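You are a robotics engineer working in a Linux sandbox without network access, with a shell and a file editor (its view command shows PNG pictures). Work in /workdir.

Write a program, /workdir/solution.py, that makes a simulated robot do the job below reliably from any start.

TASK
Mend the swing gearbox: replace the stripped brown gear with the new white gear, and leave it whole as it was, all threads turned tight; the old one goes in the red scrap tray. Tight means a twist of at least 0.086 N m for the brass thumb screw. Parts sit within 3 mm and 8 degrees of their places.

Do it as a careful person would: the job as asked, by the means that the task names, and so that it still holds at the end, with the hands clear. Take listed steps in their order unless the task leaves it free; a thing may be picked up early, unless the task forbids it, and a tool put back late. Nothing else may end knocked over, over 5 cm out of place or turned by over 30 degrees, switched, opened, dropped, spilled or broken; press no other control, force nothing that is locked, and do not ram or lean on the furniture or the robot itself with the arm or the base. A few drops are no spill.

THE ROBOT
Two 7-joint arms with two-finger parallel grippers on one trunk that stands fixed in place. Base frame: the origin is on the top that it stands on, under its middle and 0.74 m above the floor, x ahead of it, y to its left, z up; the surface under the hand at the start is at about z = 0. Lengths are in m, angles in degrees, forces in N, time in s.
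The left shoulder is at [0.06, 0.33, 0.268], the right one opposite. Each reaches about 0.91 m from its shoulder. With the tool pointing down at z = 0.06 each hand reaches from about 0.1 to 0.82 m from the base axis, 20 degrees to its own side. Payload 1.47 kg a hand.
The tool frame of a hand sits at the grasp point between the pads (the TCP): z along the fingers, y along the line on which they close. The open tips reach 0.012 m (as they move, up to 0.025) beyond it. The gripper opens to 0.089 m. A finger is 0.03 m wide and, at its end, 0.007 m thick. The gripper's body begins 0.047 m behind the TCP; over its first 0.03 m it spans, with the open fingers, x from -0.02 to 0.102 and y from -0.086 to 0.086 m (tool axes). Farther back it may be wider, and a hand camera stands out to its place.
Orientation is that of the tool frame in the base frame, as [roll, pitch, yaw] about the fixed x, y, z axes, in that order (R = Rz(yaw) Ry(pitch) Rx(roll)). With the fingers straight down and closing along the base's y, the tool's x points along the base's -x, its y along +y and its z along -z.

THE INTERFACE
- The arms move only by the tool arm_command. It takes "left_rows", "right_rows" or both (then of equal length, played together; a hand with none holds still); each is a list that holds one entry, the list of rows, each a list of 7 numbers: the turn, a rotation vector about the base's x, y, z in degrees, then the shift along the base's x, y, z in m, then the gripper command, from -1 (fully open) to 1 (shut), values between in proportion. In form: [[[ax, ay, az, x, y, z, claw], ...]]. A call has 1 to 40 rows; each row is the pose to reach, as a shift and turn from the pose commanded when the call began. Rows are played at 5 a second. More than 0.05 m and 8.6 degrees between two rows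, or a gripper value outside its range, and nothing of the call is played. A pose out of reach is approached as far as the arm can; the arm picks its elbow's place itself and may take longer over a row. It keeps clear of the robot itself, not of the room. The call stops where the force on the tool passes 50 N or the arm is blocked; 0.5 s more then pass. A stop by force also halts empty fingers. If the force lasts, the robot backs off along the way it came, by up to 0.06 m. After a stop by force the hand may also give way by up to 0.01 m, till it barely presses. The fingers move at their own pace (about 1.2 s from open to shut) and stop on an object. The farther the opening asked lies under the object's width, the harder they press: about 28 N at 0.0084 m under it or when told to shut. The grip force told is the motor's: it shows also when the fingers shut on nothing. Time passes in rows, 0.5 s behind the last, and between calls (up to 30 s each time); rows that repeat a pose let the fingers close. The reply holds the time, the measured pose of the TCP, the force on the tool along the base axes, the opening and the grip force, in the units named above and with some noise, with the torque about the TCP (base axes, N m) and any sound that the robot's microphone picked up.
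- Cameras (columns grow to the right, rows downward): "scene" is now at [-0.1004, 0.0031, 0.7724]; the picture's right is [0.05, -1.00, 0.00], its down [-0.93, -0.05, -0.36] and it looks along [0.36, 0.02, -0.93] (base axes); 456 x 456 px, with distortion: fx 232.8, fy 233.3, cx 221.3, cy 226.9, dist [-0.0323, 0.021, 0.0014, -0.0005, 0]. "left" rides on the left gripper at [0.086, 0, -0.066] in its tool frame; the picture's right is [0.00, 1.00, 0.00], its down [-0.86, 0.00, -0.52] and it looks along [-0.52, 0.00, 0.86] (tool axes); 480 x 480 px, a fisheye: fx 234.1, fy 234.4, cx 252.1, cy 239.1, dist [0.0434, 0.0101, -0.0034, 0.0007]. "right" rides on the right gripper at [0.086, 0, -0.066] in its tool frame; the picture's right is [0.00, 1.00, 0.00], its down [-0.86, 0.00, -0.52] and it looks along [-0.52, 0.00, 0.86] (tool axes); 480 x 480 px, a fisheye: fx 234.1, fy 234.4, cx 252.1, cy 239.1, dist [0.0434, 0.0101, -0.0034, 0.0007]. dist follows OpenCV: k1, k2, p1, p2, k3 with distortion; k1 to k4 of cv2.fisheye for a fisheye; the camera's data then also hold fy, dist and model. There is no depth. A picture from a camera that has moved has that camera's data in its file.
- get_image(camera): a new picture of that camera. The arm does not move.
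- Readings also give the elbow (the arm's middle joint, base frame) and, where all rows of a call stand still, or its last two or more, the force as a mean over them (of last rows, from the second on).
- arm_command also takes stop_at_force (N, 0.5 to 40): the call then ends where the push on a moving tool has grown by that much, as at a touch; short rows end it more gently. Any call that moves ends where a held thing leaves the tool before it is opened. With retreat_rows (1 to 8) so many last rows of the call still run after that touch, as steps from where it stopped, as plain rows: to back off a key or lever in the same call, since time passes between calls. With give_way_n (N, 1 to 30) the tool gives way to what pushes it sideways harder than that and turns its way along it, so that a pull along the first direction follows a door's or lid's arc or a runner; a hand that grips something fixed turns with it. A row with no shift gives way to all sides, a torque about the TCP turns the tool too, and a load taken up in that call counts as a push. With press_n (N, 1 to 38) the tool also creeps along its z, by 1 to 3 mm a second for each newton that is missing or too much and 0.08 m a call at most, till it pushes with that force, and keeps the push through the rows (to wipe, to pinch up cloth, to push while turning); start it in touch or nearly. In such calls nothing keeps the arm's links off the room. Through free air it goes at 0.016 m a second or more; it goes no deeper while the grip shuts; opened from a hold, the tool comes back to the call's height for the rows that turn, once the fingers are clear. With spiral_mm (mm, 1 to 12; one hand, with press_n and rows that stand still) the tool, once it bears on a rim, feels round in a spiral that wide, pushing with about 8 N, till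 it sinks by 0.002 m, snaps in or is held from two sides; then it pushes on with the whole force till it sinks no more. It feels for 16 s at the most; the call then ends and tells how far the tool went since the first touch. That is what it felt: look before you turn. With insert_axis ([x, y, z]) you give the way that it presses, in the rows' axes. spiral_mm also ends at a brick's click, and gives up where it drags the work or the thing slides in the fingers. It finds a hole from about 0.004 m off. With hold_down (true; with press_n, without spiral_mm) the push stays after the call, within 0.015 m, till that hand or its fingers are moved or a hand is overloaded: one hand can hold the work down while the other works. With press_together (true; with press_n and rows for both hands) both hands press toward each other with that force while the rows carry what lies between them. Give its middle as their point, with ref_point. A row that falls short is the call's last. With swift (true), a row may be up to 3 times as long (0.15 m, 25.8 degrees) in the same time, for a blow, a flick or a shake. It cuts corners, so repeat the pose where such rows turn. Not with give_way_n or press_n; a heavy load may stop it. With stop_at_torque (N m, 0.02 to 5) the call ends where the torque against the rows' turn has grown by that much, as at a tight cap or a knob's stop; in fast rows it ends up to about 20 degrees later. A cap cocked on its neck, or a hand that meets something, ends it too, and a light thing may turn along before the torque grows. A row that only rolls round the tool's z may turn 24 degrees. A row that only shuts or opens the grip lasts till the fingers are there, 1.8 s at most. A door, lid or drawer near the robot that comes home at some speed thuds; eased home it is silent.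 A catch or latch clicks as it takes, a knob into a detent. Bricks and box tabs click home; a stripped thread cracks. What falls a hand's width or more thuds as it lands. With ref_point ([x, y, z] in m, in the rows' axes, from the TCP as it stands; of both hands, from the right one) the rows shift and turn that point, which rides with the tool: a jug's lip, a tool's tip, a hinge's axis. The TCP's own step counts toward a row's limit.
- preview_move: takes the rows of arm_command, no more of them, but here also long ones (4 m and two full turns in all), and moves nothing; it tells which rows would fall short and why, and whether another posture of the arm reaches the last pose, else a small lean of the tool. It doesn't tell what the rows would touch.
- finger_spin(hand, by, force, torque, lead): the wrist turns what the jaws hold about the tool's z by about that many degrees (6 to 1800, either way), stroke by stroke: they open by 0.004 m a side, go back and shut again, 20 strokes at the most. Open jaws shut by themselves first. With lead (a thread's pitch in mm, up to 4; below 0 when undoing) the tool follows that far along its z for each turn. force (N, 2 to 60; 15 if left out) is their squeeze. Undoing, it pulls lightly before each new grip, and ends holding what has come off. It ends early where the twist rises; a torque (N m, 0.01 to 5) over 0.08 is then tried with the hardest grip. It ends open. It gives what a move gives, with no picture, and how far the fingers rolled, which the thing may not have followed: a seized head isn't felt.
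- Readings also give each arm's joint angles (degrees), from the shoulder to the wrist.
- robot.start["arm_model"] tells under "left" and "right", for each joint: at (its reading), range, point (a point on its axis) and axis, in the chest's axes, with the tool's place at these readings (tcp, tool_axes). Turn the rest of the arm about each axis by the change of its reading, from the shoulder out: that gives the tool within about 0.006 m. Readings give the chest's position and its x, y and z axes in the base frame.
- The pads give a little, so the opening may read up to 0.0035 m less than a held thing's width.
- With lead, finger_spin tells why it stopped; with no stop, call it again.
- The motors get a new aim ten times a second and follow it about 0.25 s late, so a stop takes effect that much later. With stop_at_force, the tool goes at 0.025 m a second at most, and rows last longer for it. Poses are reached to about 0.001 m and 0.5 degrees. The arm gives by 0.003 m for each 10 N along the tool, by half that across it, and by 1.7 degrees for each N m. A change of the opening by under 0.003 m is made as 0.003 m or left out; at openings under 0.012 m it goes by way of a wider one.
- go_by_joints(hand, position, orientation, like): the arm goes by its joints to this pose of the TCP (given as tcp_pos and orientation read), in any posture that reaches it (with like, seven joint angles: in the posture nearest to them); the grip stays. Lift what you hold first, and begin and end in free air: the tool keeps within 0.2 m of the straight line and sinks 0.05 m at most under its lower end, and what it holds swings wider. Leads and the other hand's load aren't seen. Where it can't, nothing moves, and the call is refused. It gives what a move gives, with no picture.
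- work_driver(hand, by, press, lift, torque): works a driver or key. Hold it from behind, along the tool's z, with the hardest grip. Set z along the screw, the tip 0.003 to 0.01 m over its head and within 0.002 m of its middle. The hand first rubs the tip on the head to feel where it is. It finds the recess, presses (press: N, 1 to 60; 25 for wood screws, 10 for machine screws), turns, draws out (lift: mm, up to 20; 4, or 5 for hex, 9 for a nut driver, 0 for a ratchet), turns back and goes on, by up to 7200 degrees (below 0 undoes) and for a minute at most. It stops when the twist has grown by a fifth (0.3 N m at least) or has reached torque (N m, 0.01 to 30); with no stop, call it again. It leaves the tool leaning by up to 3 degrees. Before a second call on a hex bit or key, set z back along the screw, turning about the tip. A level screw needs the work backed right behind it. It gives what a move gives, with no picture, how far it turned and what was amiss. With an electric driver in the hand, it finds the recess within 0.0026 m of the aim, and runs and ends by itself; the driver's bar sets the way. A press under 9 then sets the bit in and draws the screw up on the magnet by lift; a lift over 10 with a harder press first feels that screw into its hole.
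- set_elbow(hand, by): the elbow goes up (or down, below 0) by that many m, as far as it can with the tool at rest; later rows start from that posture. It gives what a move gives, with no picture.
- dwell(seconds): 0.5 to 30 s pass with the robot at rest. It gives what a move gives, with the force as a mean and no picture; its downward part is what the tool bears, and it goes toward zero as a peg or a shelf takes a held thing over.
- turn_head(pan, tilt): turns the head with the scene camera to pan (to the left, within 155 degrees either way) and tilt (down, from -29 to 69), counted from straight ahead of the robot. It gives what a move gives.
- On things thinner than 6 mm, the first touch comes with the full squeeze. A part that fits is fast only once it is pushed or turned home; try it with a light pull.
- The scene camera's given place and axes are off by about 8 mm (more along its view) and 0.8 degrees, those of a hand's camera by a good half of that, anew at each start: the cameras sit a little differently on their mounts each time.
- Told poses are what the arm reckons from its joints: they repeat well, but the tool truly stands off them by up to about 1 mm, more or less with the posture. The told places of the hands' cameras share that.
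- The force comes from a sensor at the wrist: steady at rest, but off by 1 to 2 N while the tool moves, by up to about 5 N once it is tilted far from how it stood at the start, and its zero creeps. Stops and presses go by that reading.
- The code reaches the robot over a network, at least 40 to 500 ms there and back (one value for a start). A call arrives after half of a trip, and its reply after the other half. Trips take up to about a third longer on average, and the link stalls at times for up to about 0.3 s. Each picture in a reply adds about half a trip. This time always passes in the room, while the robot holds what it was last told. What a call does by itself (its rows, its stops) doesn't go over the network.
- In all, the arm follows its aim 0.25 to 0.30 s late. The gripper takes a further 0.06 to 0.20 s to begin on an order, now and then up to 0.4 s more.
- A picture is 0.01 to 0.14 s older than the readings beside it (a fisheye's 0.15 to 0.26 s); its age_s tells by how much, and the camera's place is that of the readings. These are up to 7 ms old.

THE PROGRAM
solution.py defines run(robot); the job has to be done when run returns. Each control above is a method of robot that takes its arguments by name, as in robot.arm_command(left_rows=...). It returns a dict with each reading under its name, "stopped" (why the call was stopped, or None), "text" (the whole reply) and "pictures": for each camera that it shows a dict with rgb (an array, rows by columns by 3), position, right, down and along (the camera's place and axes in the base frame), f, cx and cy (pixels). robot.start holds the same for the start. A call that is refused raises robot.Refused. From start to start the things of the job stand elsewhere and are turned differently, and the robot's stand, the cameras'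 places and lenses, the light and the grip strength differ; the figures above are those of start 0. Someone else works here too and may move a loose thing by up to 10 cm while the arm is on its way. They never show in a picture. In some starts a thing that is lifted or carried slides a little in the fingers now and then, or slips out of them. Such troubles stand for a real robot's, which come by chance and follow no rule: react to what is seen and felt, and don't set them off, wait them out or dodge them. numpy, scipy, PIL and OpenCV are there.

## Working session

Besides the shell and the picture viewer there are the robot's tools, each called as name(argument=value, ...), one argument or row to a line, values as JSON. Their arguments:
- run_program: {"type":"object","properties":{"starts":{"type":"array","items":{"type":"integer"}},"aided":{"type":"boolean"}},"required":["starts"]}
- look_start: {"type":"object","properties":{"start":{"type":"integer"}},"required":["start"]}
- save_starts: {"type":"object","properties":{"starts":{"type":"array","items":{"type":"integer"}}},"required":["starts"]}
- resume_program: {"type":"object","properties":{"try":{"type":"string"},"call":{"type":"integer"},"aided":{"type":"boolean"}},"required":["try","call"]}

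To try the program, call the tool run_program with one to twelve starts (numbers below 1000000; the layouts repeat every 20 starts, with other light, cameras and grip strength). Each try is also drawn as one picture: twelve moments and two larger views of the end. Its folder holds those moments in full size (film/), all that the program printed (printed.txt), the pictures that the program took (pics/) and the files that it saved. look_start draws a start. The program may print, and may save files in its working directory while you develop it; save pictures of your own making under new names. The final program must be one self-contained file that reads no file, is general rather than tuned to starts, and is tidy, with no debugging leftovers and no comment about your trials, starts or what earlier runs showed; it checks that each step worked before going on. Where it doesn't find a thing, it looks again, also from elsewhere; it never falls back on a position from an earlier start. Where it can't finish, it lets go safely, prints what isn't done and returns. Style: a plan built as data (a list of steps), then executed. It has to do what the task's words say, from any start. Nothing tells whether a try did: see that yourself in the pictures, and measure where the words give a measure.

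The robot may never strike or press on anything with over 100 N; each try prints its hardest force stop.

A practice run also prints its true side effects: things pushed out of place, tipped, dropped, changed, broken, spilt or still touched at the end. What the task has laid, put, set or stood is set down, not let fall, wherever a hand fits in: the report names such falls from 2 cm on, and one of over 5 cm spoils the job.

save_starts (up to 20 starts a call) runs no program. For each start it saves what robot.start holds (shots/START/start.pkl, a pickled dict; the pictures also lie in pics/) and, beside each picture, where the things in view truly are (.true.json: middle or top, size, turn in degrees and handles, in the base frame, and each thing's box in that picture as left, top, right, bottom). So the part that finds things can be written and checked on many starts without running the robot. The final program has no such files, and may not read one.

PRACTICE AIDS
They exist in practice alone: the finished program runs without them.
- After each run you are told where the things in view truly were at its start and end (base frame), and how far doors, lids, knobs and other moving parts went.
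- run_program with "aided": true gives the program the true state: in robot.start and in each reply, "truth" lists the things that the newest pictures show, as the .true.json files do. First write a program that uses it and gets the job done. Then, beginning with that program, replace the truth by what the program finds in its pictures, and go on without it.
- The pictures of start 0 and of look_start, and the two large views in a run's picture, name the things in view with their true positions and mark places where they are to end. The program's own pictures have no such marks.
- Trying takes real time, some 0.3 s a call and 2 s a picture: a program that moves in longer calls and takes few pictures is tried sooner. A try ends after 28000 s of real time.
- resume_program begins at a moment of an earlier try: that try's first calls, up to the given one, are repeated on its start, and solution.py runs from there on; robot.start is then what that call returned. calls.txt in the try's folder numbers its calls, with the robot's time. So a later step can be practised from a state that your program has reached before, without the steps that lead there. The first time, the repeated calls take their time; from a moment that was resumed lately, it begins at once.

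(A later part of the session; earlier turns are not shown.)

```bash
cd /workdir; mkdir -p dev v; python3 - <<'E'
import pickle,cv2,numpy as np
def sheet(cam,ids,name):
    ims=[]
    for s in ids:
        d=pickle.load(open(f'shots/{s}/start.pkl','rb'))
        im=d['pictures'][cam]['rgb'][:,:,::-1].copy()
        cv2.putText(im,str(s),(5,20),0,0.7,(0,255,255),2)
        ims.append(im)
    rows=[np.hstack(ims[i:i+4]) for i in range(0,len(ims),4)]
    cv2.imwrite(name,np.vstack(rows))
sheet('scene',range(12),'v/scene_a.png')
sheet('right',range(12),'v/right_a.png')
for s in range(20):
    d=pickle.load(open(f'shots/{s}/start.pkl','rb'))
    print(s,d['left_tcp_pos'],d['left_orientation'],d['right_tcp_pos'],d['right_orientation'],d['right_joint angles'],d['head pan, tilt'],d['pictures']['scene']['position'],[ (d['pictures'][c]['f'],d['pictures'][c]['cx'],d['pictures'][c]['cy']) for c in ('right',)])
E
```

```text
0 [0.3201, 0.0255, 0.3857] [-180.0, 0.0, -179.9] [0.3801, -0.2633, 0.3425] [180.0, 0.0, -179.9] [73.7, -44.4, -40.6, 123.8, -27.1, 92.5, -139.1] [3.1, 68.7] [-0.1004  0.0031  0.7724] [(234.1, 252.1, 239.1)]
1 [0.4307, 0.1693, 0.3059] [-180.0, 0.0, -180.0] [0.3456, -0.1842, 0.3406] [179.9, 0.0, 180.0] [60.9, -34.6, -24.2, 126.4, -13.5, 85.9, -138.4] [6.4, 60.0] [-0.0886  0.0081  0.7825] [(234.1, 252.1, 239.1)]
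2 [0.3849, 0.0715, 0.3102] [180.0, 0.1, -179.9] [0.392, -0.3296, 0.2842] [180.0, -0.1, 180.0] [63.5, -46.7, -45.9, 132.4, -31.6, 85.0, -148.7] [-3.9, 51.9] [-0.0785 -0.0056  0.7933] [(234.1, 252.1, 239.1)]
3 [0.4563, 0.08, 0.3757] [-180.0, 0.0, -180.0] [0.3645, -0.2857, 0.3162] [-179.9, 0.1, -180.0] [70.4, -50.5, -40.2, 130.8, -30.0, 91.7, -138.8] [-2.8, 59.9] [-0.088  -0.0036  0.7826] [(234.1, 252.1, 239.1)]
4 [0.4631, -0.0038, 0.3358] [180.0, 0.0, -179.9] [0.3603, -0.2902, 0.3829] [179.8, 0.1, -179.9] [75.2, -49.7, -37.7, 118.9, -28.5, 102.2, -138.1] [-9.0, 60.9] [-0.0902 -0.0112  0.7813] [(234.1, 252.1, 239.1)]
5 [0.3423, 0.1907, 0.3518] [180.0, 0.0, -180.0] [0.3799, -0.0909, 0.3248] [180.0, 0.0, -180.0] [45.2, -15.6, -7.3, 117.1, -2.0, 78.5, -141.4] [8.4, 62.1] [-0.0915  0.0101  0.7799] [(234.1, 252.1, 239.1)]
6 [0.3817, 0.0879, 0.3485] [-180.0, 0.0, 180.0] [0.3503, -0.1753, 0.3742] [-179.9, 0.0, 180.0] [63.5, -31.8, -24.7, 118.8, -12.8, 90.7, -138.0] [4.2, 62.4] [-0.0915  0.0051  0.7796] [(234.1, 252.1, 239.1)]
7 [0.3691, 0.1307, 0.3885] [-180.0, 0.0, 180.0] [0.3534, -0.1688, 0.3403] [179.9, 0.1, -180.0] [62.4, -31.7, -24.8, 124.6, -12.8, 84.7, -137.9] [-4.2, 62.6] [-0.0917 -0.005   0.7793] [(234.1, 252.1, 239.1)]
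8 [0.3827, 0.0829, 0.3351] [-180.0, 0.0, -179.9] [0.4052, -0.2245, 0.3144] [-179.9, 0.0, 180.0] [77.4, -36.6, -45.0, 124.0, -25.1, 84.3, -138.7] [-6.6, 68.8] [-0.1007 -0.0069  0.7724] [(234.1, 252.1, 239.1)]
9 [0.3784, 0.101, 0.3033] [180.0, 0.0, 180.0] [0.3595, -0.2915, 0.3732] [179.9, 0.1, -180.0] [74.7, -50.5, -38.0, 120.9, -29.0, 101.2, -137.9] [-4.7, 62.9] [-0.0922 -0.0056  0.779 ] [(234.1, 252.1, 239.1)]
10 [0.3772, 0.1051, 0.3853] [180.0, 0.0, -179.8] [0.3565, -0.2952, 0.3472] [180.0, 0.0, -180.0] [72.3, -52.4, -38.5, 126.2, -29.9, 98.0, -138.2] [0.6, 59.1] [-8.700e-02  7.000e-04  7.835e-01] [(234.1, 252.1, 239.1)]
11 [0.3314, 0.2088, 0.3522] [-180.0, 0.0, -180.0] [0.3631, -0.147, 0.3189] [-179.9, 0.0, -179.9] [61.9, -27.3, -24.3, 125.4, -11.1, 80.0, -138.1] [10.6, 60.3] [-0.0896  0.013   0.7821] [(234.1, 252.1, 239.1)]
12 [0.3767, 0.1067, 0.294] [-180.0, 0.0, 180.0] [0.355, -0.1657, 0.3815] [-180.0, 0.0, 180.0] [64.7, -29.9, -25.2, 116.3, -12.2, 91.1, -137.7] [-11.4, 63.9] [-0.0947 -0.0132  0.7777] [(234.1, 252.1, 239.1)]
13 [0.3589, 0.1567, 0.3209] [-180.0, 0.0, 180.0] [0.3795, -0.0953, 0.3853] [-180.0, 0.0, -180.0] [47.3, -15.1, -9.2, 106.6, -2.4, 88.3, -141.5] [-3.7, 64.7] [-0.0946 -0.0042  0.7769] [(234.1, 252.1, 239.1)]
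14 [0.3798, 0.0976, 0.369] [-180.0, 0.0, -179.8] [0.3325, -0.2071, 0.3675] [180.0, 0.0, 180.0] [62.5, -39.1, -24.7, 124.0, -15.2, 92.3, -137.8] [-1.8, 63.7] [-0.0932 -0.0021  0.7779] [(234.1, 252.1, 239.1)]
15 [0.3762, 0.1085, 0.3387] [179.9, -0.1, -180.0] [0.3577, -0.1592, 0.3544] [-180.0, 0.0, 180.0] [63.9, -29.5, -25.2, 120.7, -12.1, 86.5, -137.6] [-7.2, 64.3] [-0.0944 -0.0083  0.7773] [(234.1, 252.1, 239.1)]
16 [0.3522, 0.1699, 0.37] [-180.0, 0.0, 180.0] [0.373, -0.1205, 0.3773] [-179.9, 0.0, 180.0] [58.9, -20.4, -19.8, 111.4, -6.8, 87.9, -139.5] [4.3, 68.8] [-0.1005  0.0044  0.7724] [(234.1, 252.1, 239.1)]
17 [0.463, -0.0102, 0.3463] [-180.0, 0.1, -179.9] [0.3913, -0.5073, 0.291] [-180.0, -0.1, 180.0] [-64.4, -23.6, 30.5, 126.2, 12.1, 74.8, 140.7] [-17.2, 64.1] [-0.0965 -0.0196  0.7776] [(234.1, 252.1, 239.1)]
18 [0.4489, 0.1128, 0.2832] [-180.0, 0.0, -179.9] [0.3185, -0.2275, 0.372] [180.0, 0.0, -179.9] [61.6, -43.5, -24.1, 125.5, -16.4, 95.2, -137.9] [-8.8, 61.5] [-0.0909 -0.0107  0.7806] [(234.1, 252.1, 239.1)]
19 [0.3913, 0.0084, 0.3881] [180.0, 0.0, 180.0] [0.3618, -0.2883, 0.3459] [180.0, 0.0, -179.9] [71.6, -50.1, -38.6, 125.8, -28.8, 96.3, -139.0] [-1.1, 65.3] [-0.0954 -0.0013  0.7762] [(234.1, 252.1, 239.1)]
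```

View /workdir/v/scene_a.png

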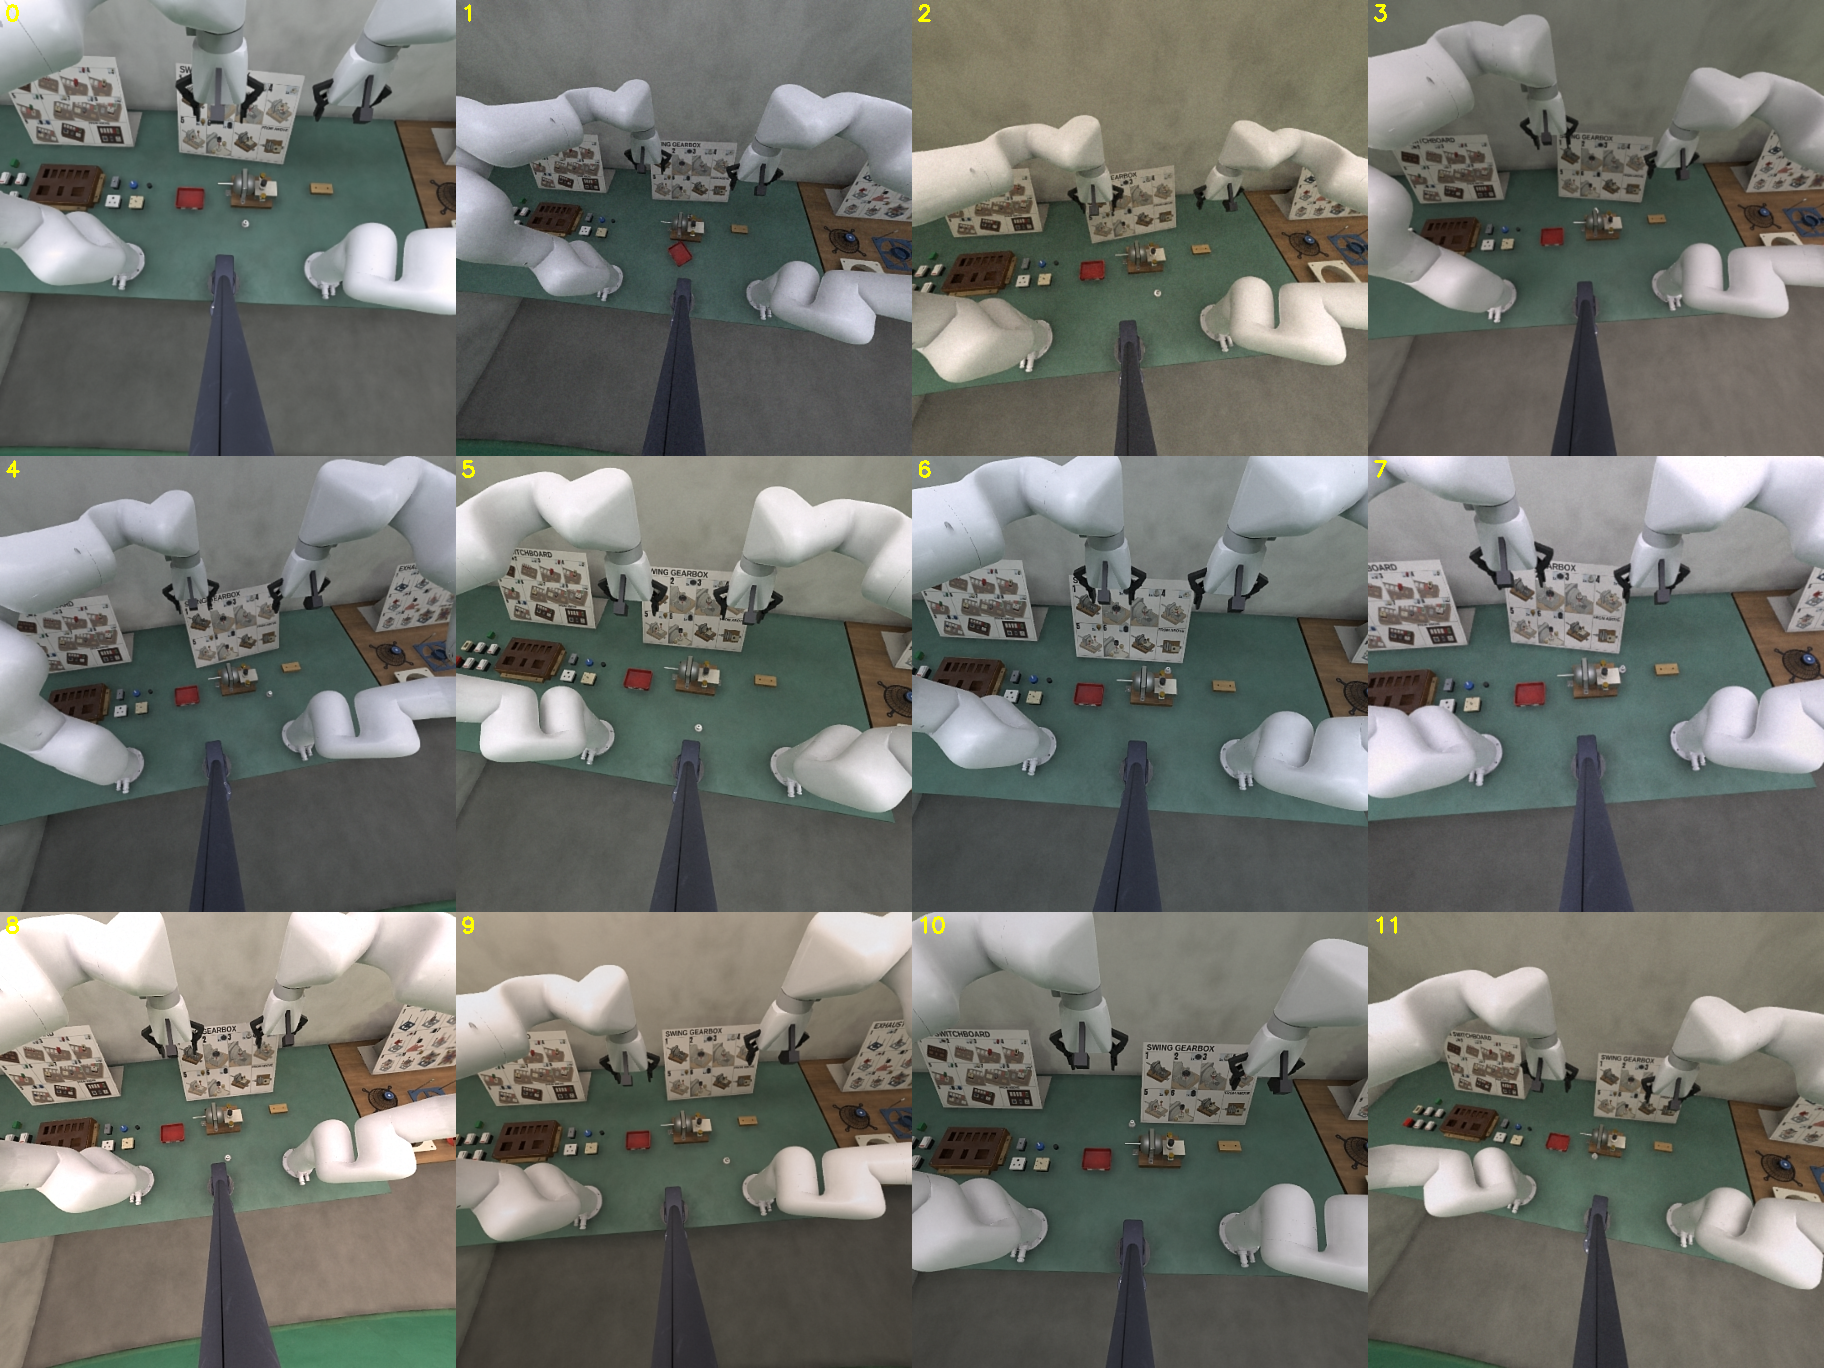

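View /workdir/v/right_a.png

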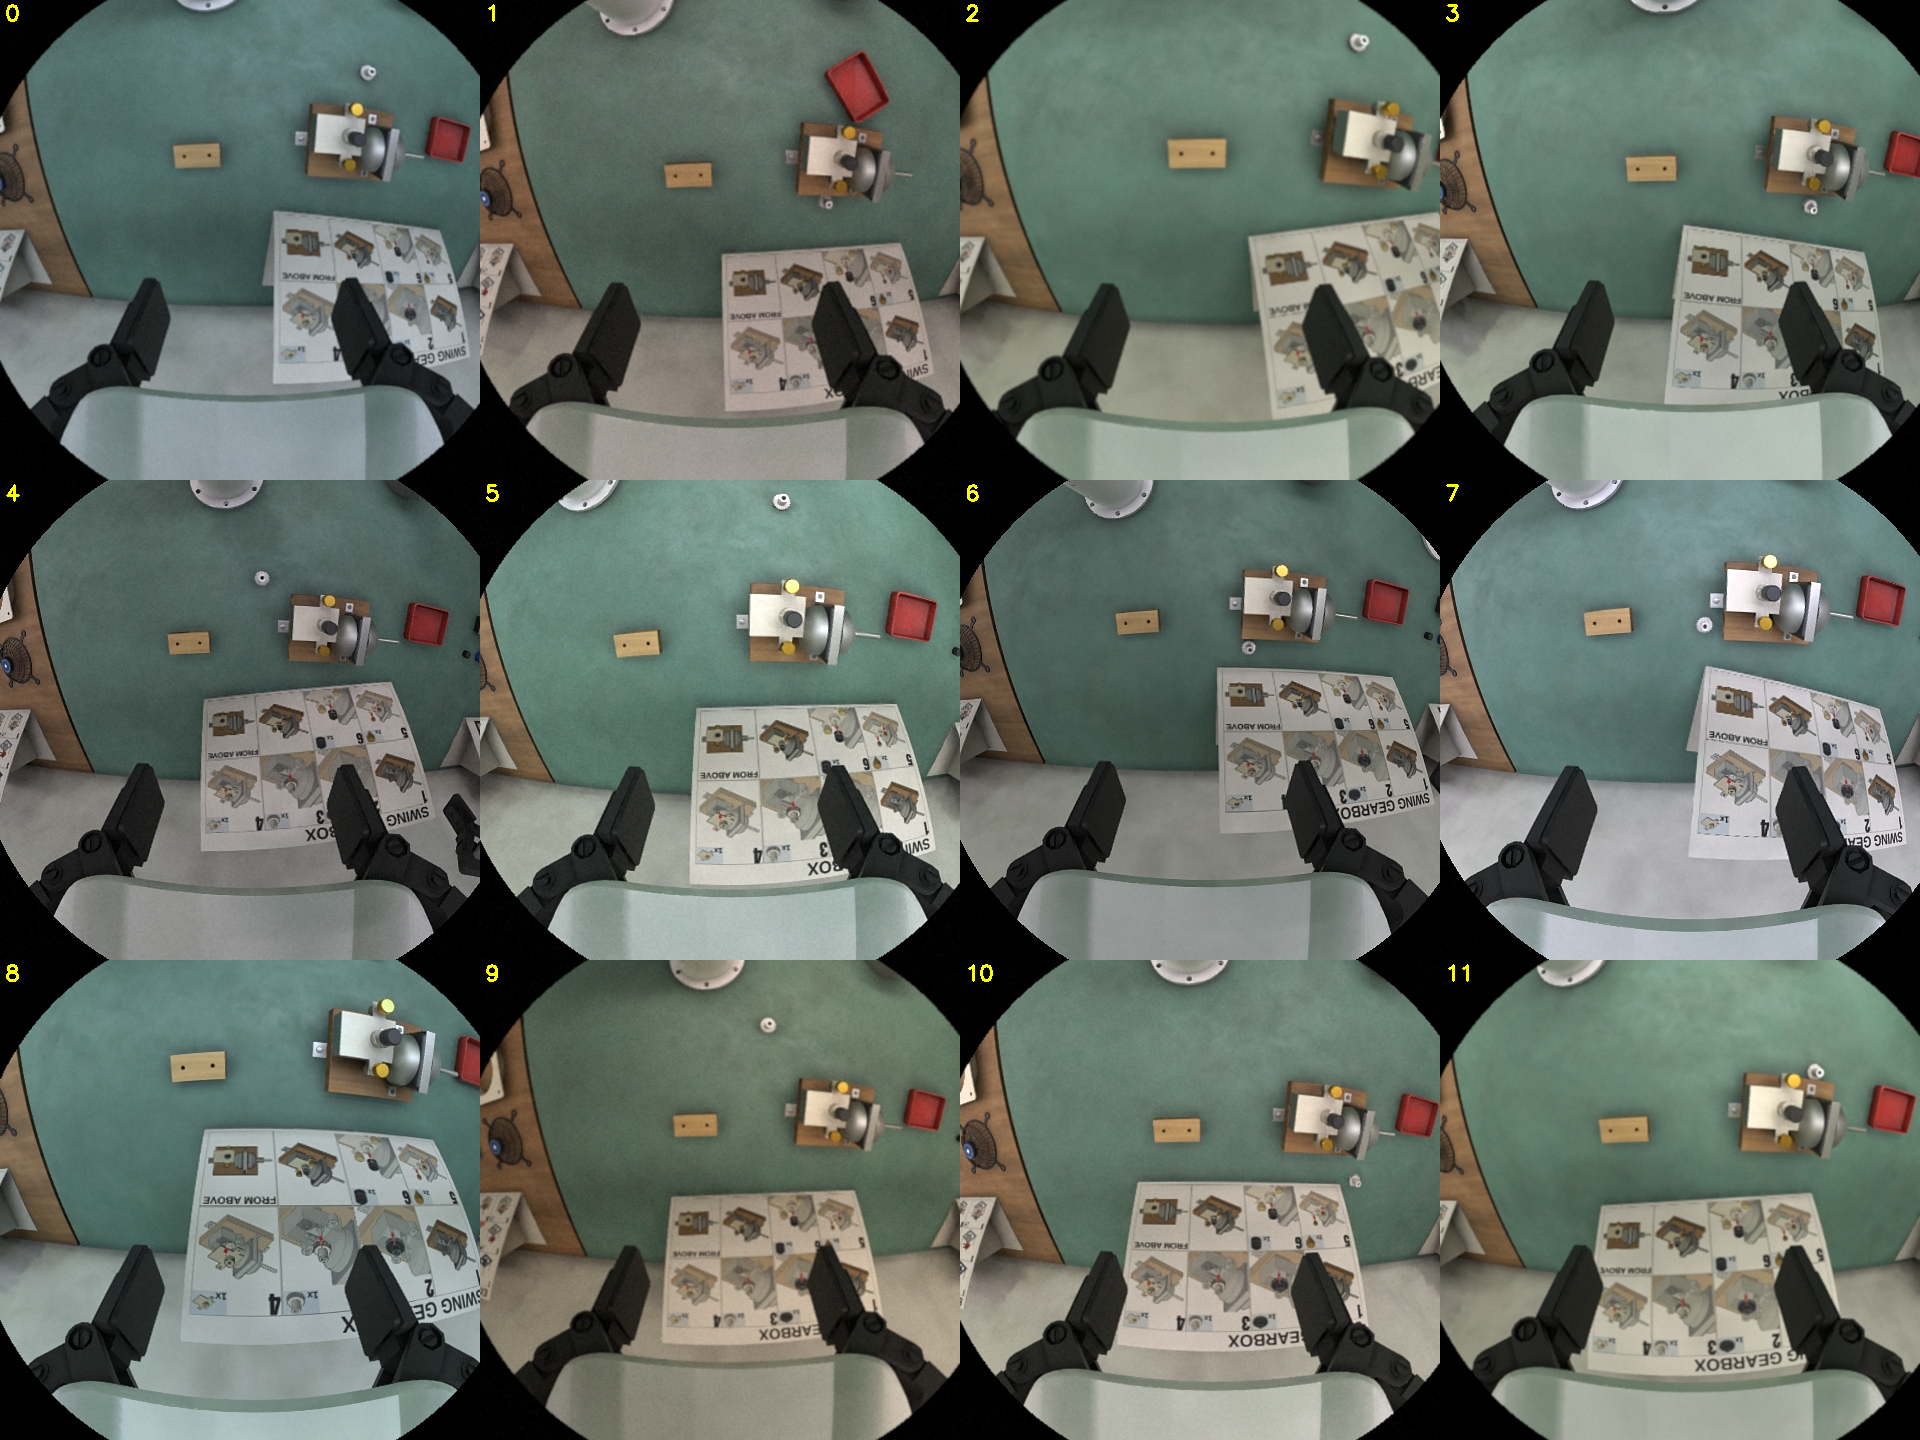

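```bash
cd /workdir; cat > dev/lib.py <<'E'
import numpy as np, cv2, pickle, time
from scipy.spatial.transform import Rotation as Rot

DOWN = Rot.from_euler('xyz', [180, 0, 180], degrees=True)
def ori(yaw=0, pitch=0, roll=0):
    return Rot.from_euler('z', yaw, degrees=True) * Rot.from_euler('y', -pitch, degrees=True) * Rot.from_euler('x', roll, degrees=True) * DOWN
def claw(w):
    return float(np.clip(1 - 2 * w / 0.089, -1, 1))
SHOTS = []
class Arm:
    def __init__(s, robot, side):
        s.r, s.side = robot, side
        s.last = robot.start
        s.sync()
        s.c = claw(s.width)
    @property
    def pos(s): return np.array(s.last[s.side + '_tcp_pos'])
    @property
    def rot(s): return Rot.from_euler('xyz', s.last[s.side + '_orientation'], degrees=True)
    @property
    def width(s): return s.last[s.side + '_grip_width']
    @property
    def force(s): return np.array(s.last[s.side + '_wrist_force'])
    @property
    def torque(s): return np.array(s.last[s.side + '_wrist_torque'])
    def sync(s):
        s.p, s.R = s.pos, s.rot
    def show(s, tag=''):
        l = s.last
        extra = [x for x in l['text'].split('\n') if not x.startswith(('left_', 'right_', 'chest', 'head', 't:'))]
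        print(tag, 't', l['t'], 'cmd', np.round(s.p, 4), 'pos', s.pos, l[s.side + '_orientation'], 'F', s.force, 'T', s.torque, 'w', s.width, 'gf', l[s.side + '_gripper_force'], 'stop', l['stopped'], extra, flush=True)
    def go(s, p=None, R=None, w=None, step=0.03, astep=8, hold=0, tag=None, **kw):
        p = s.p if p is None else np.array(p, float)
        R = s.R if R is None else R
        if w is not None: s.c = claw(w)
        d = p - s.p; rv = (R * s.R.inv()).as_rotvec(degrees=True)
        n = max(1, int(np.ceil(max(np.linalg.norm(d) / step, np.linalg.norm(rv) / astep))))
        fr = [(i + 1) / n for i in range(n)] + [1.0] * hold
        done = 0
        while fr:
            part, fr = fr[:40], fr[40:]
            rows = [[*(rv * (f - done)), *(d * (f - done)), s.c] for f in part]
            rows = [[float(x) for x in r] for r in rows]
            s.last = s.r.arm_command(**{s.side + '_rows': [rows]}, **kw)
            done = part[-1]
            if s.last['stopped']: break
        if s.last['stopped'] or 'press_n' in kw or 'give_way_n' in kw: s.sync()
        else: s.p, s.R = p, R
        if tag is not None: s.show(tag)
        return s.last
    def by(s, d, **kw): return s.go(s.p + np.array(d), **kw)
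    def call(s, name, tag=None, **kw):
        s.last = getattr(s.r, name)(**kw); s.sync()
        if tag is not None: s.show(tag)
        return s.last
    def snap(s, name, cam=None):
        cam = cam or s.side
        r = s.r.get_image(camera=cam)
        pic = r['pictures'][cam]
        pickle.dump({k: v for k, v in r.items()}, open(f'{name}.pkl', 'wb'))
        return pic
def truth(r, name):
    return [t for t in r.get('truth', []) if t['name'] == name and 'centre' in t]
CAMT = np.array([0.086, 0, -0.066]); CAMA = np.array([-0.517, 0, 0.856])
def look_pose(target, dist, R):
    cam = np.array(target) - dist * R.apply(CAMA)
    return cam - R.apply(CAMT)
E
cat > dev/mk.sh <<'E'
#!/bin/bash
cat /workdir/dev/lib.py "$1" > /workdir/solution.py
E
chmod +x dev/mk.sh
cat > dev/e1.py <<'E'
def run(robot):
    print(robot.start.keys()); print(robot.start['truth'])
    L, A = Arm(robot, 'left'), Arm(robot, 'right')
    L.go([0.30, 0.42, 0.35], tag='park')
    print(L.last['text'], L.last.keys(), L.last['pictures'].keys())
    k = np.array(truth(robot.start, 'black swing knob')[0]['centre'])
    lf = truth(robot.start, 'leaflet')[0]; c = np.array(lf['centre'])
    i = 0
    for z, pit, dist in ((0.17, 30, 0.17), (0.07, 15, 0.19)):
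        for dy in (-0.15, -0.05, 0.05, 0.15):
            tgt = np.array([c[0] - 0.0965 * (1 - z / 0.265), c[1] + dy, z])
            R = ori(0, pit)
            A.go(look_pose(tgt, dist, R), R, tag='leaf', hold=1); A.snap(f'leaf{i}'); i += 1
    A.go([k[0], k[1], 0.22], ori(0), tag='top')
    for j, (yaw, h) in enumerate(((0, 0.15), (45, 0.15), (90, 0.15), (-45, 0.15), (-90, 0.15))):
        A.go([k[0], k[1], h], ori(yaw), tag=f'yaw{yaw}', hold=1); A.snap(f'box{j}'); print(A.last['right_joint angles'])
E
dev/mk.sh dev/e1.py
```

```text
(no output)
```

run_program(
  starts=[5],
  aided=true,
)

```text
start 5: the program ran to its end; ended at 43 s after 28 calls; force stops 0; side effects: none; picture: runs/002_start5/film.png
truly, at the start (base frame, m): white gear middle [0.145, -0.019, 0.013], turned 167.0 degrees; cream gearbox cover middle [0.323, -0.033, 0.081], turned -90.0 degrees; brass thumb screw middle [0.283, -0.02, 0.081], turned -90.0 degrees; brass thumb screw middle [0.363, -0.02, 0.081], turned -90.0 degrees; black swing knob middle [0.323, -0.02, 0.105], turned -90.0 degrees; red scrap tray top [0.303, 0.235, 0.004], turned -90.0 degrees; leaflet middle [0.588, 0.051, 0.133], turned -88.0 degrees; red scrap tray middle [0.303, 0.235, 0.012], turned -90.0 degrees; screw block middle [0.368, -0.255, 0.009], turned -90.0 degrees; black dimmer knob middle [0.353, 0.395, 0.008], turned -90.0 degrees; cream fan regulator middle [0.273, 0.425, 0.02], turned -90.0 degrees; blue regulator knob middle [0.353, 0.455, 0.008], turned -55.0 degrees
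truly, at the end (base frame, m): white gear middle [0.145, -0.019, 0.013], turned 167.0 degrees; cream gearbox cover middle [0.323, -0.033, 0.081], turned -90.0 degrees; brass thumb screw middle [0.283, -0.02, 0.081], turned -90.0 degrees; brass thumb screw middle [0.363, -0.02, 0.081], turned -90.0 degrees; black swing knob middle [0.323, -0.02, 0.105], turned -90.0 degrees; red scrap tray top [0.303, 0.235, 0.004], turned -90.0 degrees; leaflet middle [0.588, 0.051, 0.133], turned -88.0 degrees; screw block middle [0.368, -0.255, 0.009], turned -90.0 degrees; red scrap tray middle [0.303, 0.235, 0.012], turned -90.0 degrees; cream fan regulator middle [0.273, 0.425, 0.02], turned -90.0 degrees; black dimmer knob middle [0.353, 0.395, 0.008], turned -90.0 degrees; white socket module middle [0.273, 0.51, 0.015], turned -90.0 degrees; blue regulator knob middle [0.353, 0.455, 0.008], turned -55.0 degrees; grey dimmer module middle [0.353, 0.52, 0.02], turned -90.0 degrees; fan switchboard middle [0.333, 0.7, 0.023], turned -90.0 degrees
 turn about the tool's z of: [320.0, -70.0]"]
leaf t 16.2 cmd [ 0.4802 -0.099   0.1602] pos [ 0.4801 -0.0993  0.1602] [180.0, 14.8, 179.9] F [ 0.3 -0.1 -0.1] T [0.01 0.05 0.  ] w 0.0888 gf 0.0 stop None ["right joints allow a turn about the tool's z of: [310.0, -30.0]"]
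leaf t 18.7 cmd [0.4802 0.001  0.1602] pos [0.48   0.001  0.1598] [-179.9, 14.8, 180.0] F [ 0.3 -0.2 -0.2] T [0.04 0.03 0.  ] w 0.0888 gf 0.0 stop None ["right joints allow a turn about the tool's z of: [310.0, -50.0]"]
leaf t 21.1 cmd [0.4802 0.101  0.1602] pos [0.4805 0.1011 0.1601] [-179.9, 14.8, 180.0] F [ 0.5 -0.5  0.1] T [0.08 0.08 0.01] w 0.0888 gf 0.2 stop None ["right joints allow a turn about the tool's z of: [340.0, -60.0]"]
leaf t 23.5 cmd [0.4802 0.201  0.1602] pos [0.4795 0.2014 0.1595] [-179.8, 14.7, 180.0] F [ 0.1 -0.1 -0.3] T [0.03 0.01 0.  ] w 0.0888 gf 0.0 stop None ["right joints allow a turn about the tool's z of: [320.0, -70.0]"]
top t 27.2 cmd [ 0.323 -0.02   0.22 ] pos [ 0.3229 -0.0206  0.2196] [179.9, 0.2, 179.9] F [ 0.  -0.3 -0.3] T [0.04 0.   0.  ] w 0.0888 gf 0.1 stop None ["right joints allow a turn about the tool's z of: [350.0, -40.0]"]
yaw0 t 28.9 cmd [ 0.323 -0.02   0.15 ] pos [ 0.3227 -0.0201  0.1492] [180.0, 0.1, 179.9] F [ 0.2 -0.2  0. ] T [0.03 0.03 0.01] w 0.0888 gf 0.0 stop None ["right joints allow a turn about the tool's z of: [310.0, -40.0]"]
[39.0, -6.0, 10.6, 137.4, 1.4, 48.4, -131.2]
yaw45 t 31.7 cmd [ 0.323 -0.02   0.15 ] pos [ 0.3228 -0.0201  0.1494] [179.9, 0.2, -135.1] F [ 0.2 -0.2  0.2] T [0.04 0.02 0.  ] w 0.0888 gf 0.0 stop None ["right joints allow a turn about the tool's z of: [350.0, 0.0]"]
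[49.1, -6.0, 0.5, 137.5, 0.2, 48.3, -175.4]
yaw90 t 34.8 cmd [ 0.323 -0.02   0.15 ] pos [ 0.3229 -0.0203  0.1497] [-179.8, -0.2, -90.0] F [ 0.2 -0.1 -0.1] T [0.01 0.02 0.  ] w 0.0888 gf 0.0 stop None ["right joints allow a turn about the tool's z of: [360.0, 0.0]"]
[142.2, -61.3, -77.1, 131.9, -60.4, 80.1, -175.2]
yaw-45 t 39.8 cmd [ 0.323 -0.02   0.15 ] pos [ 0.3235 -0.0204  0.1496] [179.9, 0.0, 134.9] F [ 0.3 -0.1 -0.2] T [0.02 0.03 0.  ] w 0.0888 gf 0.0 stop None ["right joints allow a turn about the tool's z of: [250.0, -140.0]"]
[132.9, -33.5, -78.1, 134.9, -38.9, 59.4, -55.5]
yaw-90 t 42.7 cmd [ 0.323 -0.02   0.15 ] pos [ 0.3225 -0.0203  0.1493] [180.0, -0.3, 89.8] F [ 0.2 -0.1 -0.2] T [0.01 0.03 0.  ] w 0.0888 gf 0.1 stop None ["right joints allow a turn about the tool's z of: [210.0, -180.0]"]
[126.6, -22.8, -74.1, 136.3, -27.5, 53.4, -18.9]
```

```bash
cd /workdir; ls -R runs/002_start5 | head -80; head -c 5000 runs/002_start5/printed.txt; cat runs/002_start5/calls.txt | head
```

```text
runs/002_start5:
box0.pkl
box1.pkl
box2.pkl
box3.pkl
box4.pkl
calls.txt
film
film.png
leaf0.pkl
leaf1.pkl
leaf2.pkl
leaf3.pkl
leaf4.pkl
leaf5.pkl
leaf6.pkl
leaf7.pkl
pics
printed.txt
solution.py

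runs/002_start5/film:
00_0s.png
01_5s.png
02_5s.png
03_12s.png
04_19s.png
05_24s.png
06_24s.png
07_29s.png
08_35s.png
09_40s.png
10_40s.png
11_43s.png

runs/002_start5/pics:
000_left.json
000_left.png
000_right.json
000_right.png
000_scene.json
000_scene.png
003_right.json
003_right.png
006_right.json
006_right.png
008_right.json
008_right.png
011_right.json
011_right.png
013_right.json
013_right.png
016_right.json
016_right.png
018_right.json
018_right.png
020_right.json
020_right.png
024_right.json
024_right.png
027_right.json
027_right.png
030_right.json
030_right.png
033_right.json
033_right.png
035_right.json
035_right.png
dict_keys(['stopped', 'text', 't', 'left_tcp_pos', 'left_orientation', 'left_wrist_force', 'left_wrist_torque', 'left_grip_width', 'left_gripper_force', 'left_joint angles', 'left_elbow', 'right_tcp_pos', 'right_orientation', 'right_wrist_force', 'right_wrist_torque', 'right_grip_width', 'right_gripper_force', 'right_joint angles', 'right_elbow', 'chest position', 'chest axes', 'head pan, tilt', 'truth', 'pictures', 'arm_model'])
[{'name': 'white gear', 'centre': [0.145, -0.019, 0.013], 'size': [0.025, 0.025, 0.026], 'yaw': 167.0, 'tilt': 0, 'foot_top_z': [0.0, 0.026]}, {'name': 'cream gearbox cover', 'centre': [0.323, -0.033, 0.081], 'size': [0.074, 0.096, 0.017], 'yaw': -90.0, 'tilt': 0, 'foot_top_z': [0.072, 0.089]}, {'name': 'brass thumb screw', 'centre': [0.283, -0.02, 0.081], 'size': [0.018, 0.018, 0.028], 'yaw': -90.0, 'tilt': 0, 'foot_top_z': [0.067, 0.095]}, {'name': 'brass thumb screw', 'centre': [0.363, -0.02, 0.081], 'size': [0.018, 0.018, 0.028], 'yaw': -90.0, 'tilt': 0, 'foot_top_z': [0.067, 0.095]}, {'name': 'black swing knob', 'centre': [0.323, -0.02, 0.105], 'size': [0.02, 0.02, 0.02], 'yaw': -90.0, 'tilt': 0, 'foot_top_z': [0.095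, 0.115]}, {'name': 'red scrap tray', 'top': [0.303, 0.235, 0.004], 'size': [0.094, 0.074], 'yaw': -90.0}, {'name': 'leaflet', 'centre': [0.588, 0.051, 0.133], 'size': [0.42, 0.193, 0.265], 'yaw': -88.0, 'tilt': 0, 'foot_top_z': [0.0, 0.265]}, {'name': 'red scrap tray', 'centre': [0.303, 0.235, 0.012], 'size': [0.1, 0.08, 0.024], 'yaw': -90.0, 'tilt': 0, 'foot_top_z': [0.0, 0.024]}, {'name': 'screw block', 'centre': [0.368, -0.255, 0.009], 'size': [0.08, 0.04, 0.018], 'yaw': -90.0, 'tilt': 0, 'foot_top_z': [0.0, 0.018]}, {'name': 'black dimmer knob', 'centre': [0.353, 0.395, 0.008], 'size': [0.018, 0.018, 0.016], 'yaw': -90.0, 'tilt': 0, 'foot_top_z': [0.0, 0.016]}, {'name': 'cream fan regulator', 'centre': [0.273, 0.425, 0.02], 'size': [0.046, 0.045, 0.04], 'yaw': -90.0, 'tilt': 0, 'foot_top_z': [0.0, 0.04]}, {'name': 'blue regulator knob', 'centre': [0.353, 0.455, 0.008], 'size': [0.029, 0.029, 0.016], 'yaw': -55.0, 'tilt': 0, 'foot_top_z': [0.0, 0.016]}]
park t 2.5 cmd [0.3  0.42 0.35] pos [0.2995 0.4199 0.35  ] [-179.9, 0.0, -180.0] F [ 0.2 -0.2 -0.1] T [0.03 0.01 0.01] w 0.0888 gf 0.1 stop None ["left joints allow a turn about the tool's z of: [70.0, -360.0]"]
t: 2.5
left_tcp_pos: [0.2995, 0.4199, 0.35]
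left_orientation: [-179.9, 0.0, -180.0]
left_wrist_force: [0.2, -0.2, -0.1]
left_wrist_torque: [0.03, 0.01, 0.01]
left_grip_width: 0.0888
left_gripper_force: 0.1
left_joint angles: [48.1, -62.1, -34.2, 130.0, -30.8, 105.0, -158.3]
left_elbow: [-0.077, 0.5271, 0.444]
right_tcp_pos: [0.3798, -0.0908, 0.3248]
right_orientation: [180.0, 0.0, -180.0]
right_wrist_force: [0.1, 0.0, 0.0]
right_wrist_torque: [0.0, 0.01, 0.0]
right_grip_width: 0.0888
right_gripper_force: 0.1
right_joint angles: [45.2, -15.6, -7.3, 117.1, -2.0, 78.5, -141.4]
right_elbow: [0.044, -0.355, 0.564]
left joints allow a turn about the tool's z of: [70.0, -360.0]
chest position: [0.0, -0.0001, 0.268]
chest axes: [[1.0, 0.0001, 0.0], [-0.0001, 1.0, 0.0], [0.0, 0.0, 1.0]]
head pan, tilt: [8.4, 62.1] dict_keys(['stopped', 'text', 't', 'left_tcp_pos', 'left_orientation', 'left_wrist_force', 'left_wrist_torque', 'left_grip_width', 'left_gripper_force', 'left_joint angles', 'left_elbow', 'right_tcp_pos', 'right_orientation', 'right_wrist_force', 'right_wrist_torque', 'right_grip_width', 'right_gripper_force', 'right_joint angles', 'right_elbow', "left joints allow a turn about the tool's z of", 'chest position', 'chest axes', 'head pan, tilt', 'truth', 'pictures']) dict_keys([])
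leaf t 4.8 cmd [ 0.512  -0.099   0.2379] pos [ 0.512  -0.0991  0.2376] [-180.0, 29.8, 180.0] F [0.1 0.1 0.1] T [-0.02  0.02 -0.01] w 0.0888 gf 0.1 stop None ["right joints allow a turn about the tool's z of: [310.0, -50.0]"]
leaf t 7.3 cmd [0.512  0.001  0.2379] pos [0.5119 0.0013 0.2373] [-180.0, 29.8, 179.9] F [ 0.3 -0.1  0. ] T [0.02 0.04 0.01] w 0.0888 gf 0.1 stop None ["right joints allow a turn about the tool's z of: [290.0, -60.0]"]
leaf t 9.8 cmd [0.512  0.101  0.2379] pos [0.5121 0.101  0.2375] [-180.0, 29.8, 179.9] F [ 0.5 -0.2  0.3] T [0.04 0.08 0.03] w 0.0888 gf 0.0 stop None ["right joints allow a turn about the tool's z of: [340.0, -70.0]"]
leaf t 12.2 cmd [0.512  0.201  0.2379] pos [0.5121 0.2013 0.2376] [-180.0, 29.8, 179.9] F [ 0.3 -0.3 -0.7] T [0.04 0.   0.03] w 0.0888 gf 0.0 stop None ["right joints allow a turn about the tool's z of: [320.0, -70.0]"]
leaf t 16.2 cmd [ 0.4802 -0.099   0.1602] pos [ 0.4801 -0.0993  0.1602] [180.0, 14.8, 179.9] F [ 0.3 -0.1 -0.1] T [0.01 0.05 0.  ] w 0.0888 gf 0.0 stop None ["right joints allow a turn about the tool's z of: [310.0, -30.0]"]
leaf t 18.7 cmd [0.4802 0.001  0.1602] pos [0.48   0.001  0.1598] [-179.9, 14.8, 180.0] F [ 0.3 -0.2 -0.2] T [0.04 0.03 0.  ] w 0.0888 gf 0.0 stop None ["right joints allow a turn about the tool's z of: [310.0, -50.0]"]
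leaf t 21.1 cmd [0.481 2.5 s arm_command
2 4.8 s arm_command
3 5.2 s get_image
4 7.3 s arm_command
5 7.7 s get_image
6 9.8 s arm_command
7 10.1 s get_image
8 12.2 s arm_command
9 12.6 s get_image
10 16.2 s arm_command
```

```bash
cd /workdir; cat > dev/view.py <<'E'
import pickle, cv2, numpy as np, sys
def load(f):
    r = pickle.load(open(f, 'rb'))
    return r, list(r['pictures'].values())[0]
def project(pic, P):
    d = np.asarray(P, float) - pic['position']
    x, y, z = d @ pic['right'], d @ pic['down'], d @ pic['along']
    k = pic['dist']
    if pic['model'] == 'fisheye':
        r = np.hypot(x, y); th = np.arctan2(r, z); t2 = th * th
        s = th * (1 + t2 * (k[0] + t2 * (k[1] + t2 * (k[2] + t2 * k[3])))) / np.maximum(r, 1e-12)
        u, v = x * s, y * s
    else:
        x, y = x / z, y / z; r2 = x * x + y * y; g = 1 + r2 * (k[0] + r2 * (k[1] + r2 * k[4]))
        u = x * g + 2 * k[2] * x * y + k[3] * (r2 + 2 * x * x); v = y * g + k[2] * (r2 + 2 * y * y) + 2 * k[3] * x * y
    return np.stack([pic['cx'] + pic['f'] * u, pic['cy'] + pic['fy'] * v], -1)
def plane(pic, c, e1, e2, w, h, res):
    a = (np.arange(int(w / res)) + .5) * res - w / 2; b = (np.arange(int(h / res)) + .5) * res - h / 2
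    P = np.array(c) + a[None, :, None] * np.array(e1) + b[:, None, None] * np.array(e2)
    uv = project(pic, P).astype(np.float32)
    return cv2.remap(pic['rgb'], uv[..., 0], uv[..., 1], cv2.INTER_CUBIC)
def save(name, im): cv2.imwrite(name, np.ascontiguousarray(im[:, :, ::-1]))
def grid(ims, n):
    while len(ims) % n: ims = ims + [np.zeros_like(ims[0])]
    return np.vstack([np.hstack(ims[i:i + n]) for i in range(0, len(ims), n)])
def crop(pic, P, half=80, s=4):
    u, v = project(pic, P)
    M = np.array([[s, 0, s * (half - u)], [0, s, s * (half - v)]], float)
    return cv2.warpAffine(pic['rgb'], M, (2 * half * s, 2 * half * s), flags=cv2.INTER_CUBIC)
E
python3 - <<'E'
import sys; sys.path.insert(0,'dev')
from view import *
c=np.array([0.588,0.051]); up=np.array([0.0965,0,0.265]); up/=np.linalg.norm(up)
ims=[]
for row,(z) in enumerate((0.17,0.07)):
    for j,dy in reversed(list(enumerate((-0.15,-0.05,0.05,0.15)))):
        r,p=load(f'runs/002_start5/leaf{row*4+j}.pkl')
        t=[c[0]-0.0965*(1-z/0.265)-dy*0.035,c[1]+dy,z]
        ims.append(plane(p,t,[0.035,-1,0],-up,0.125,0.15,0.00025))
save('v/leaf.png',grid(ims,4))
E
```

```text
(no output)
```

View /workdir/v/leaf.png

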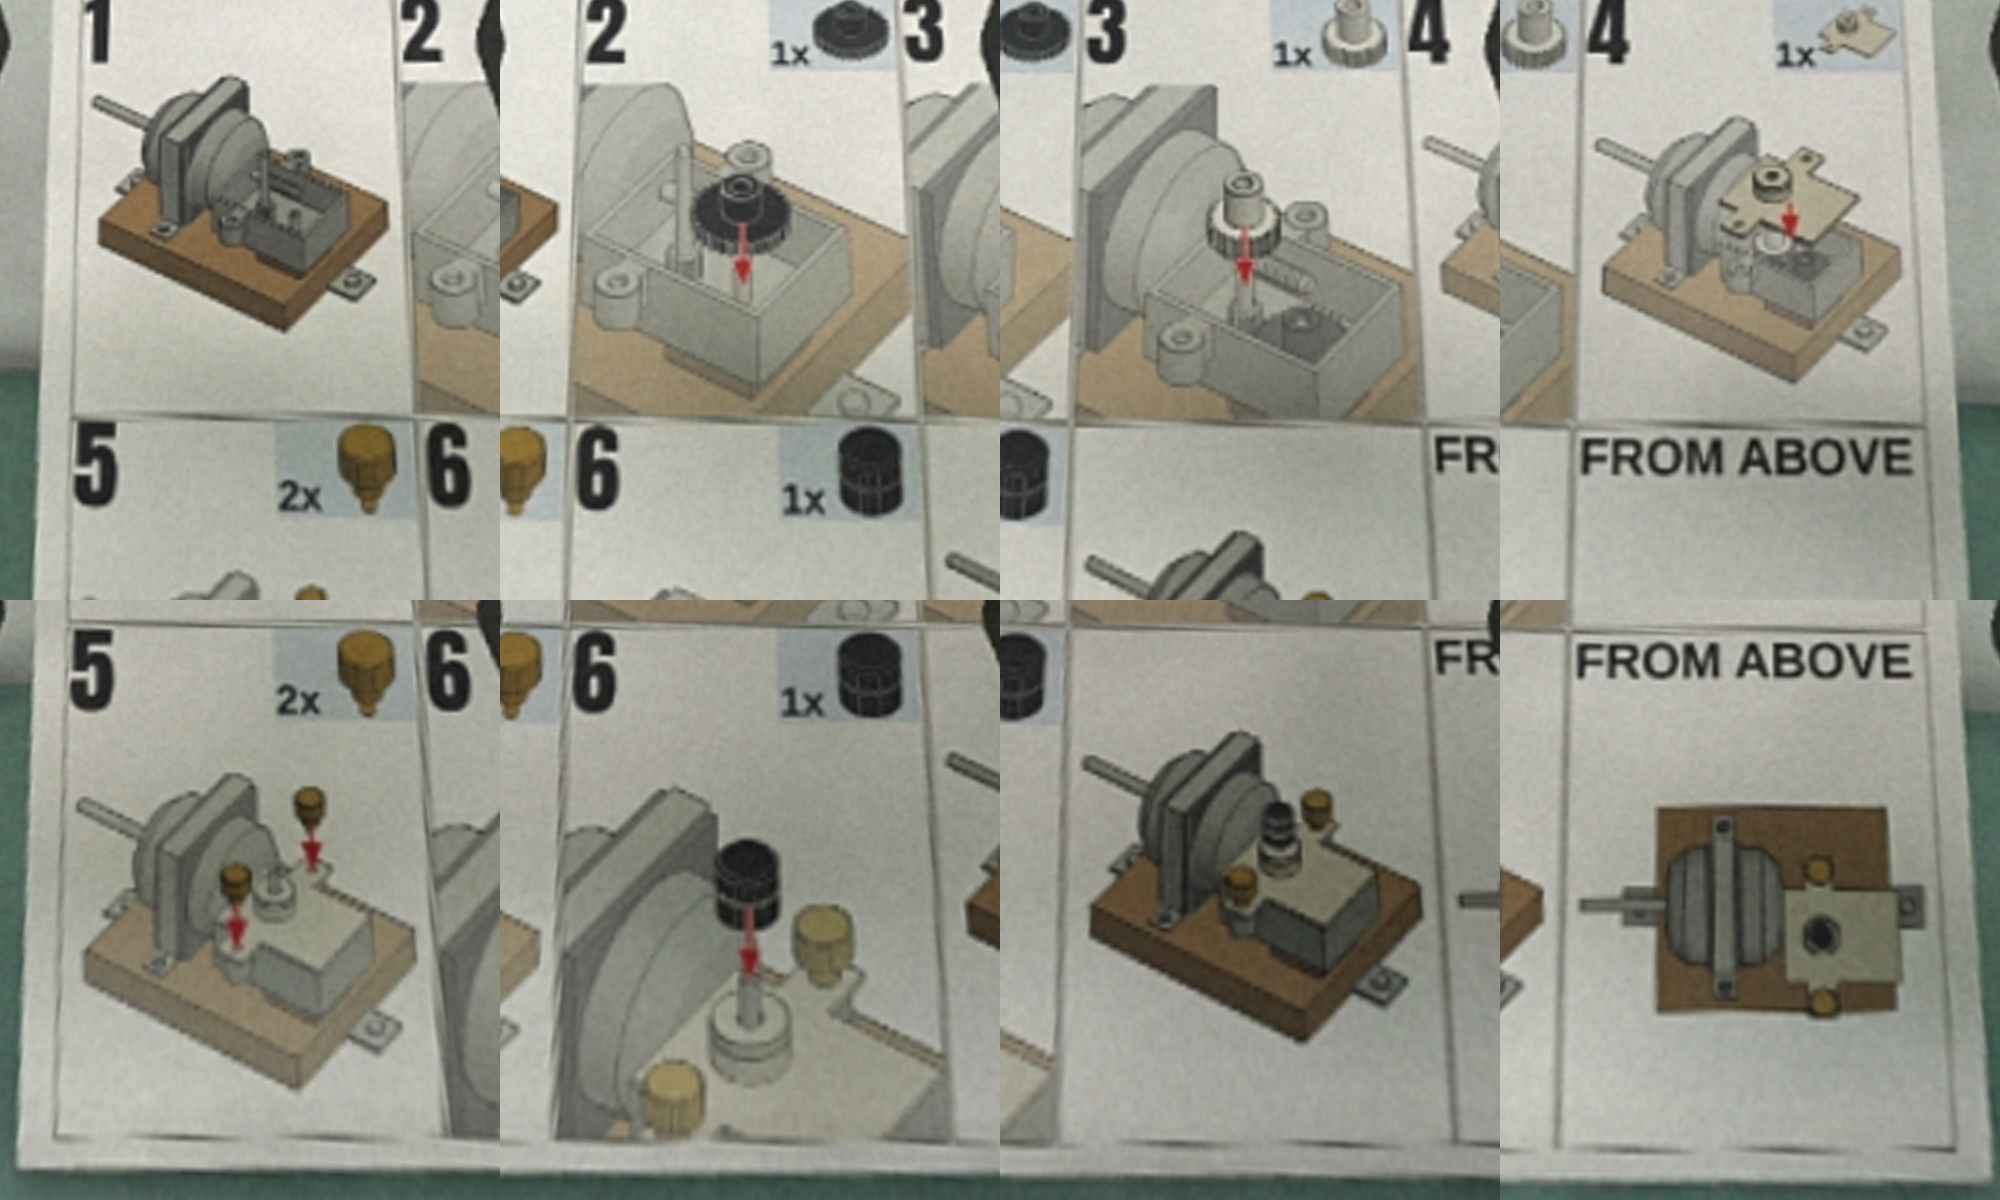

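```bash
cd /workdir; python3 - <<'E'
import sys; sys.path.insert(0,'dev')
from view import *
ims=[]
for j in range(5):
    r,p=load(f'runs/002_start5/box{j}.pkl')
    ims.append(crop(p,[0.323,-0.025,0.08],110,3)[::-1,::-1])
r,p=load(f'runs/002_start5/box0.pkl')
ims.append(cv2.resize(p['rgb'],(660,660)))
save('v/box.png',grid(ims,3))
E
```

```text
(no output)
```

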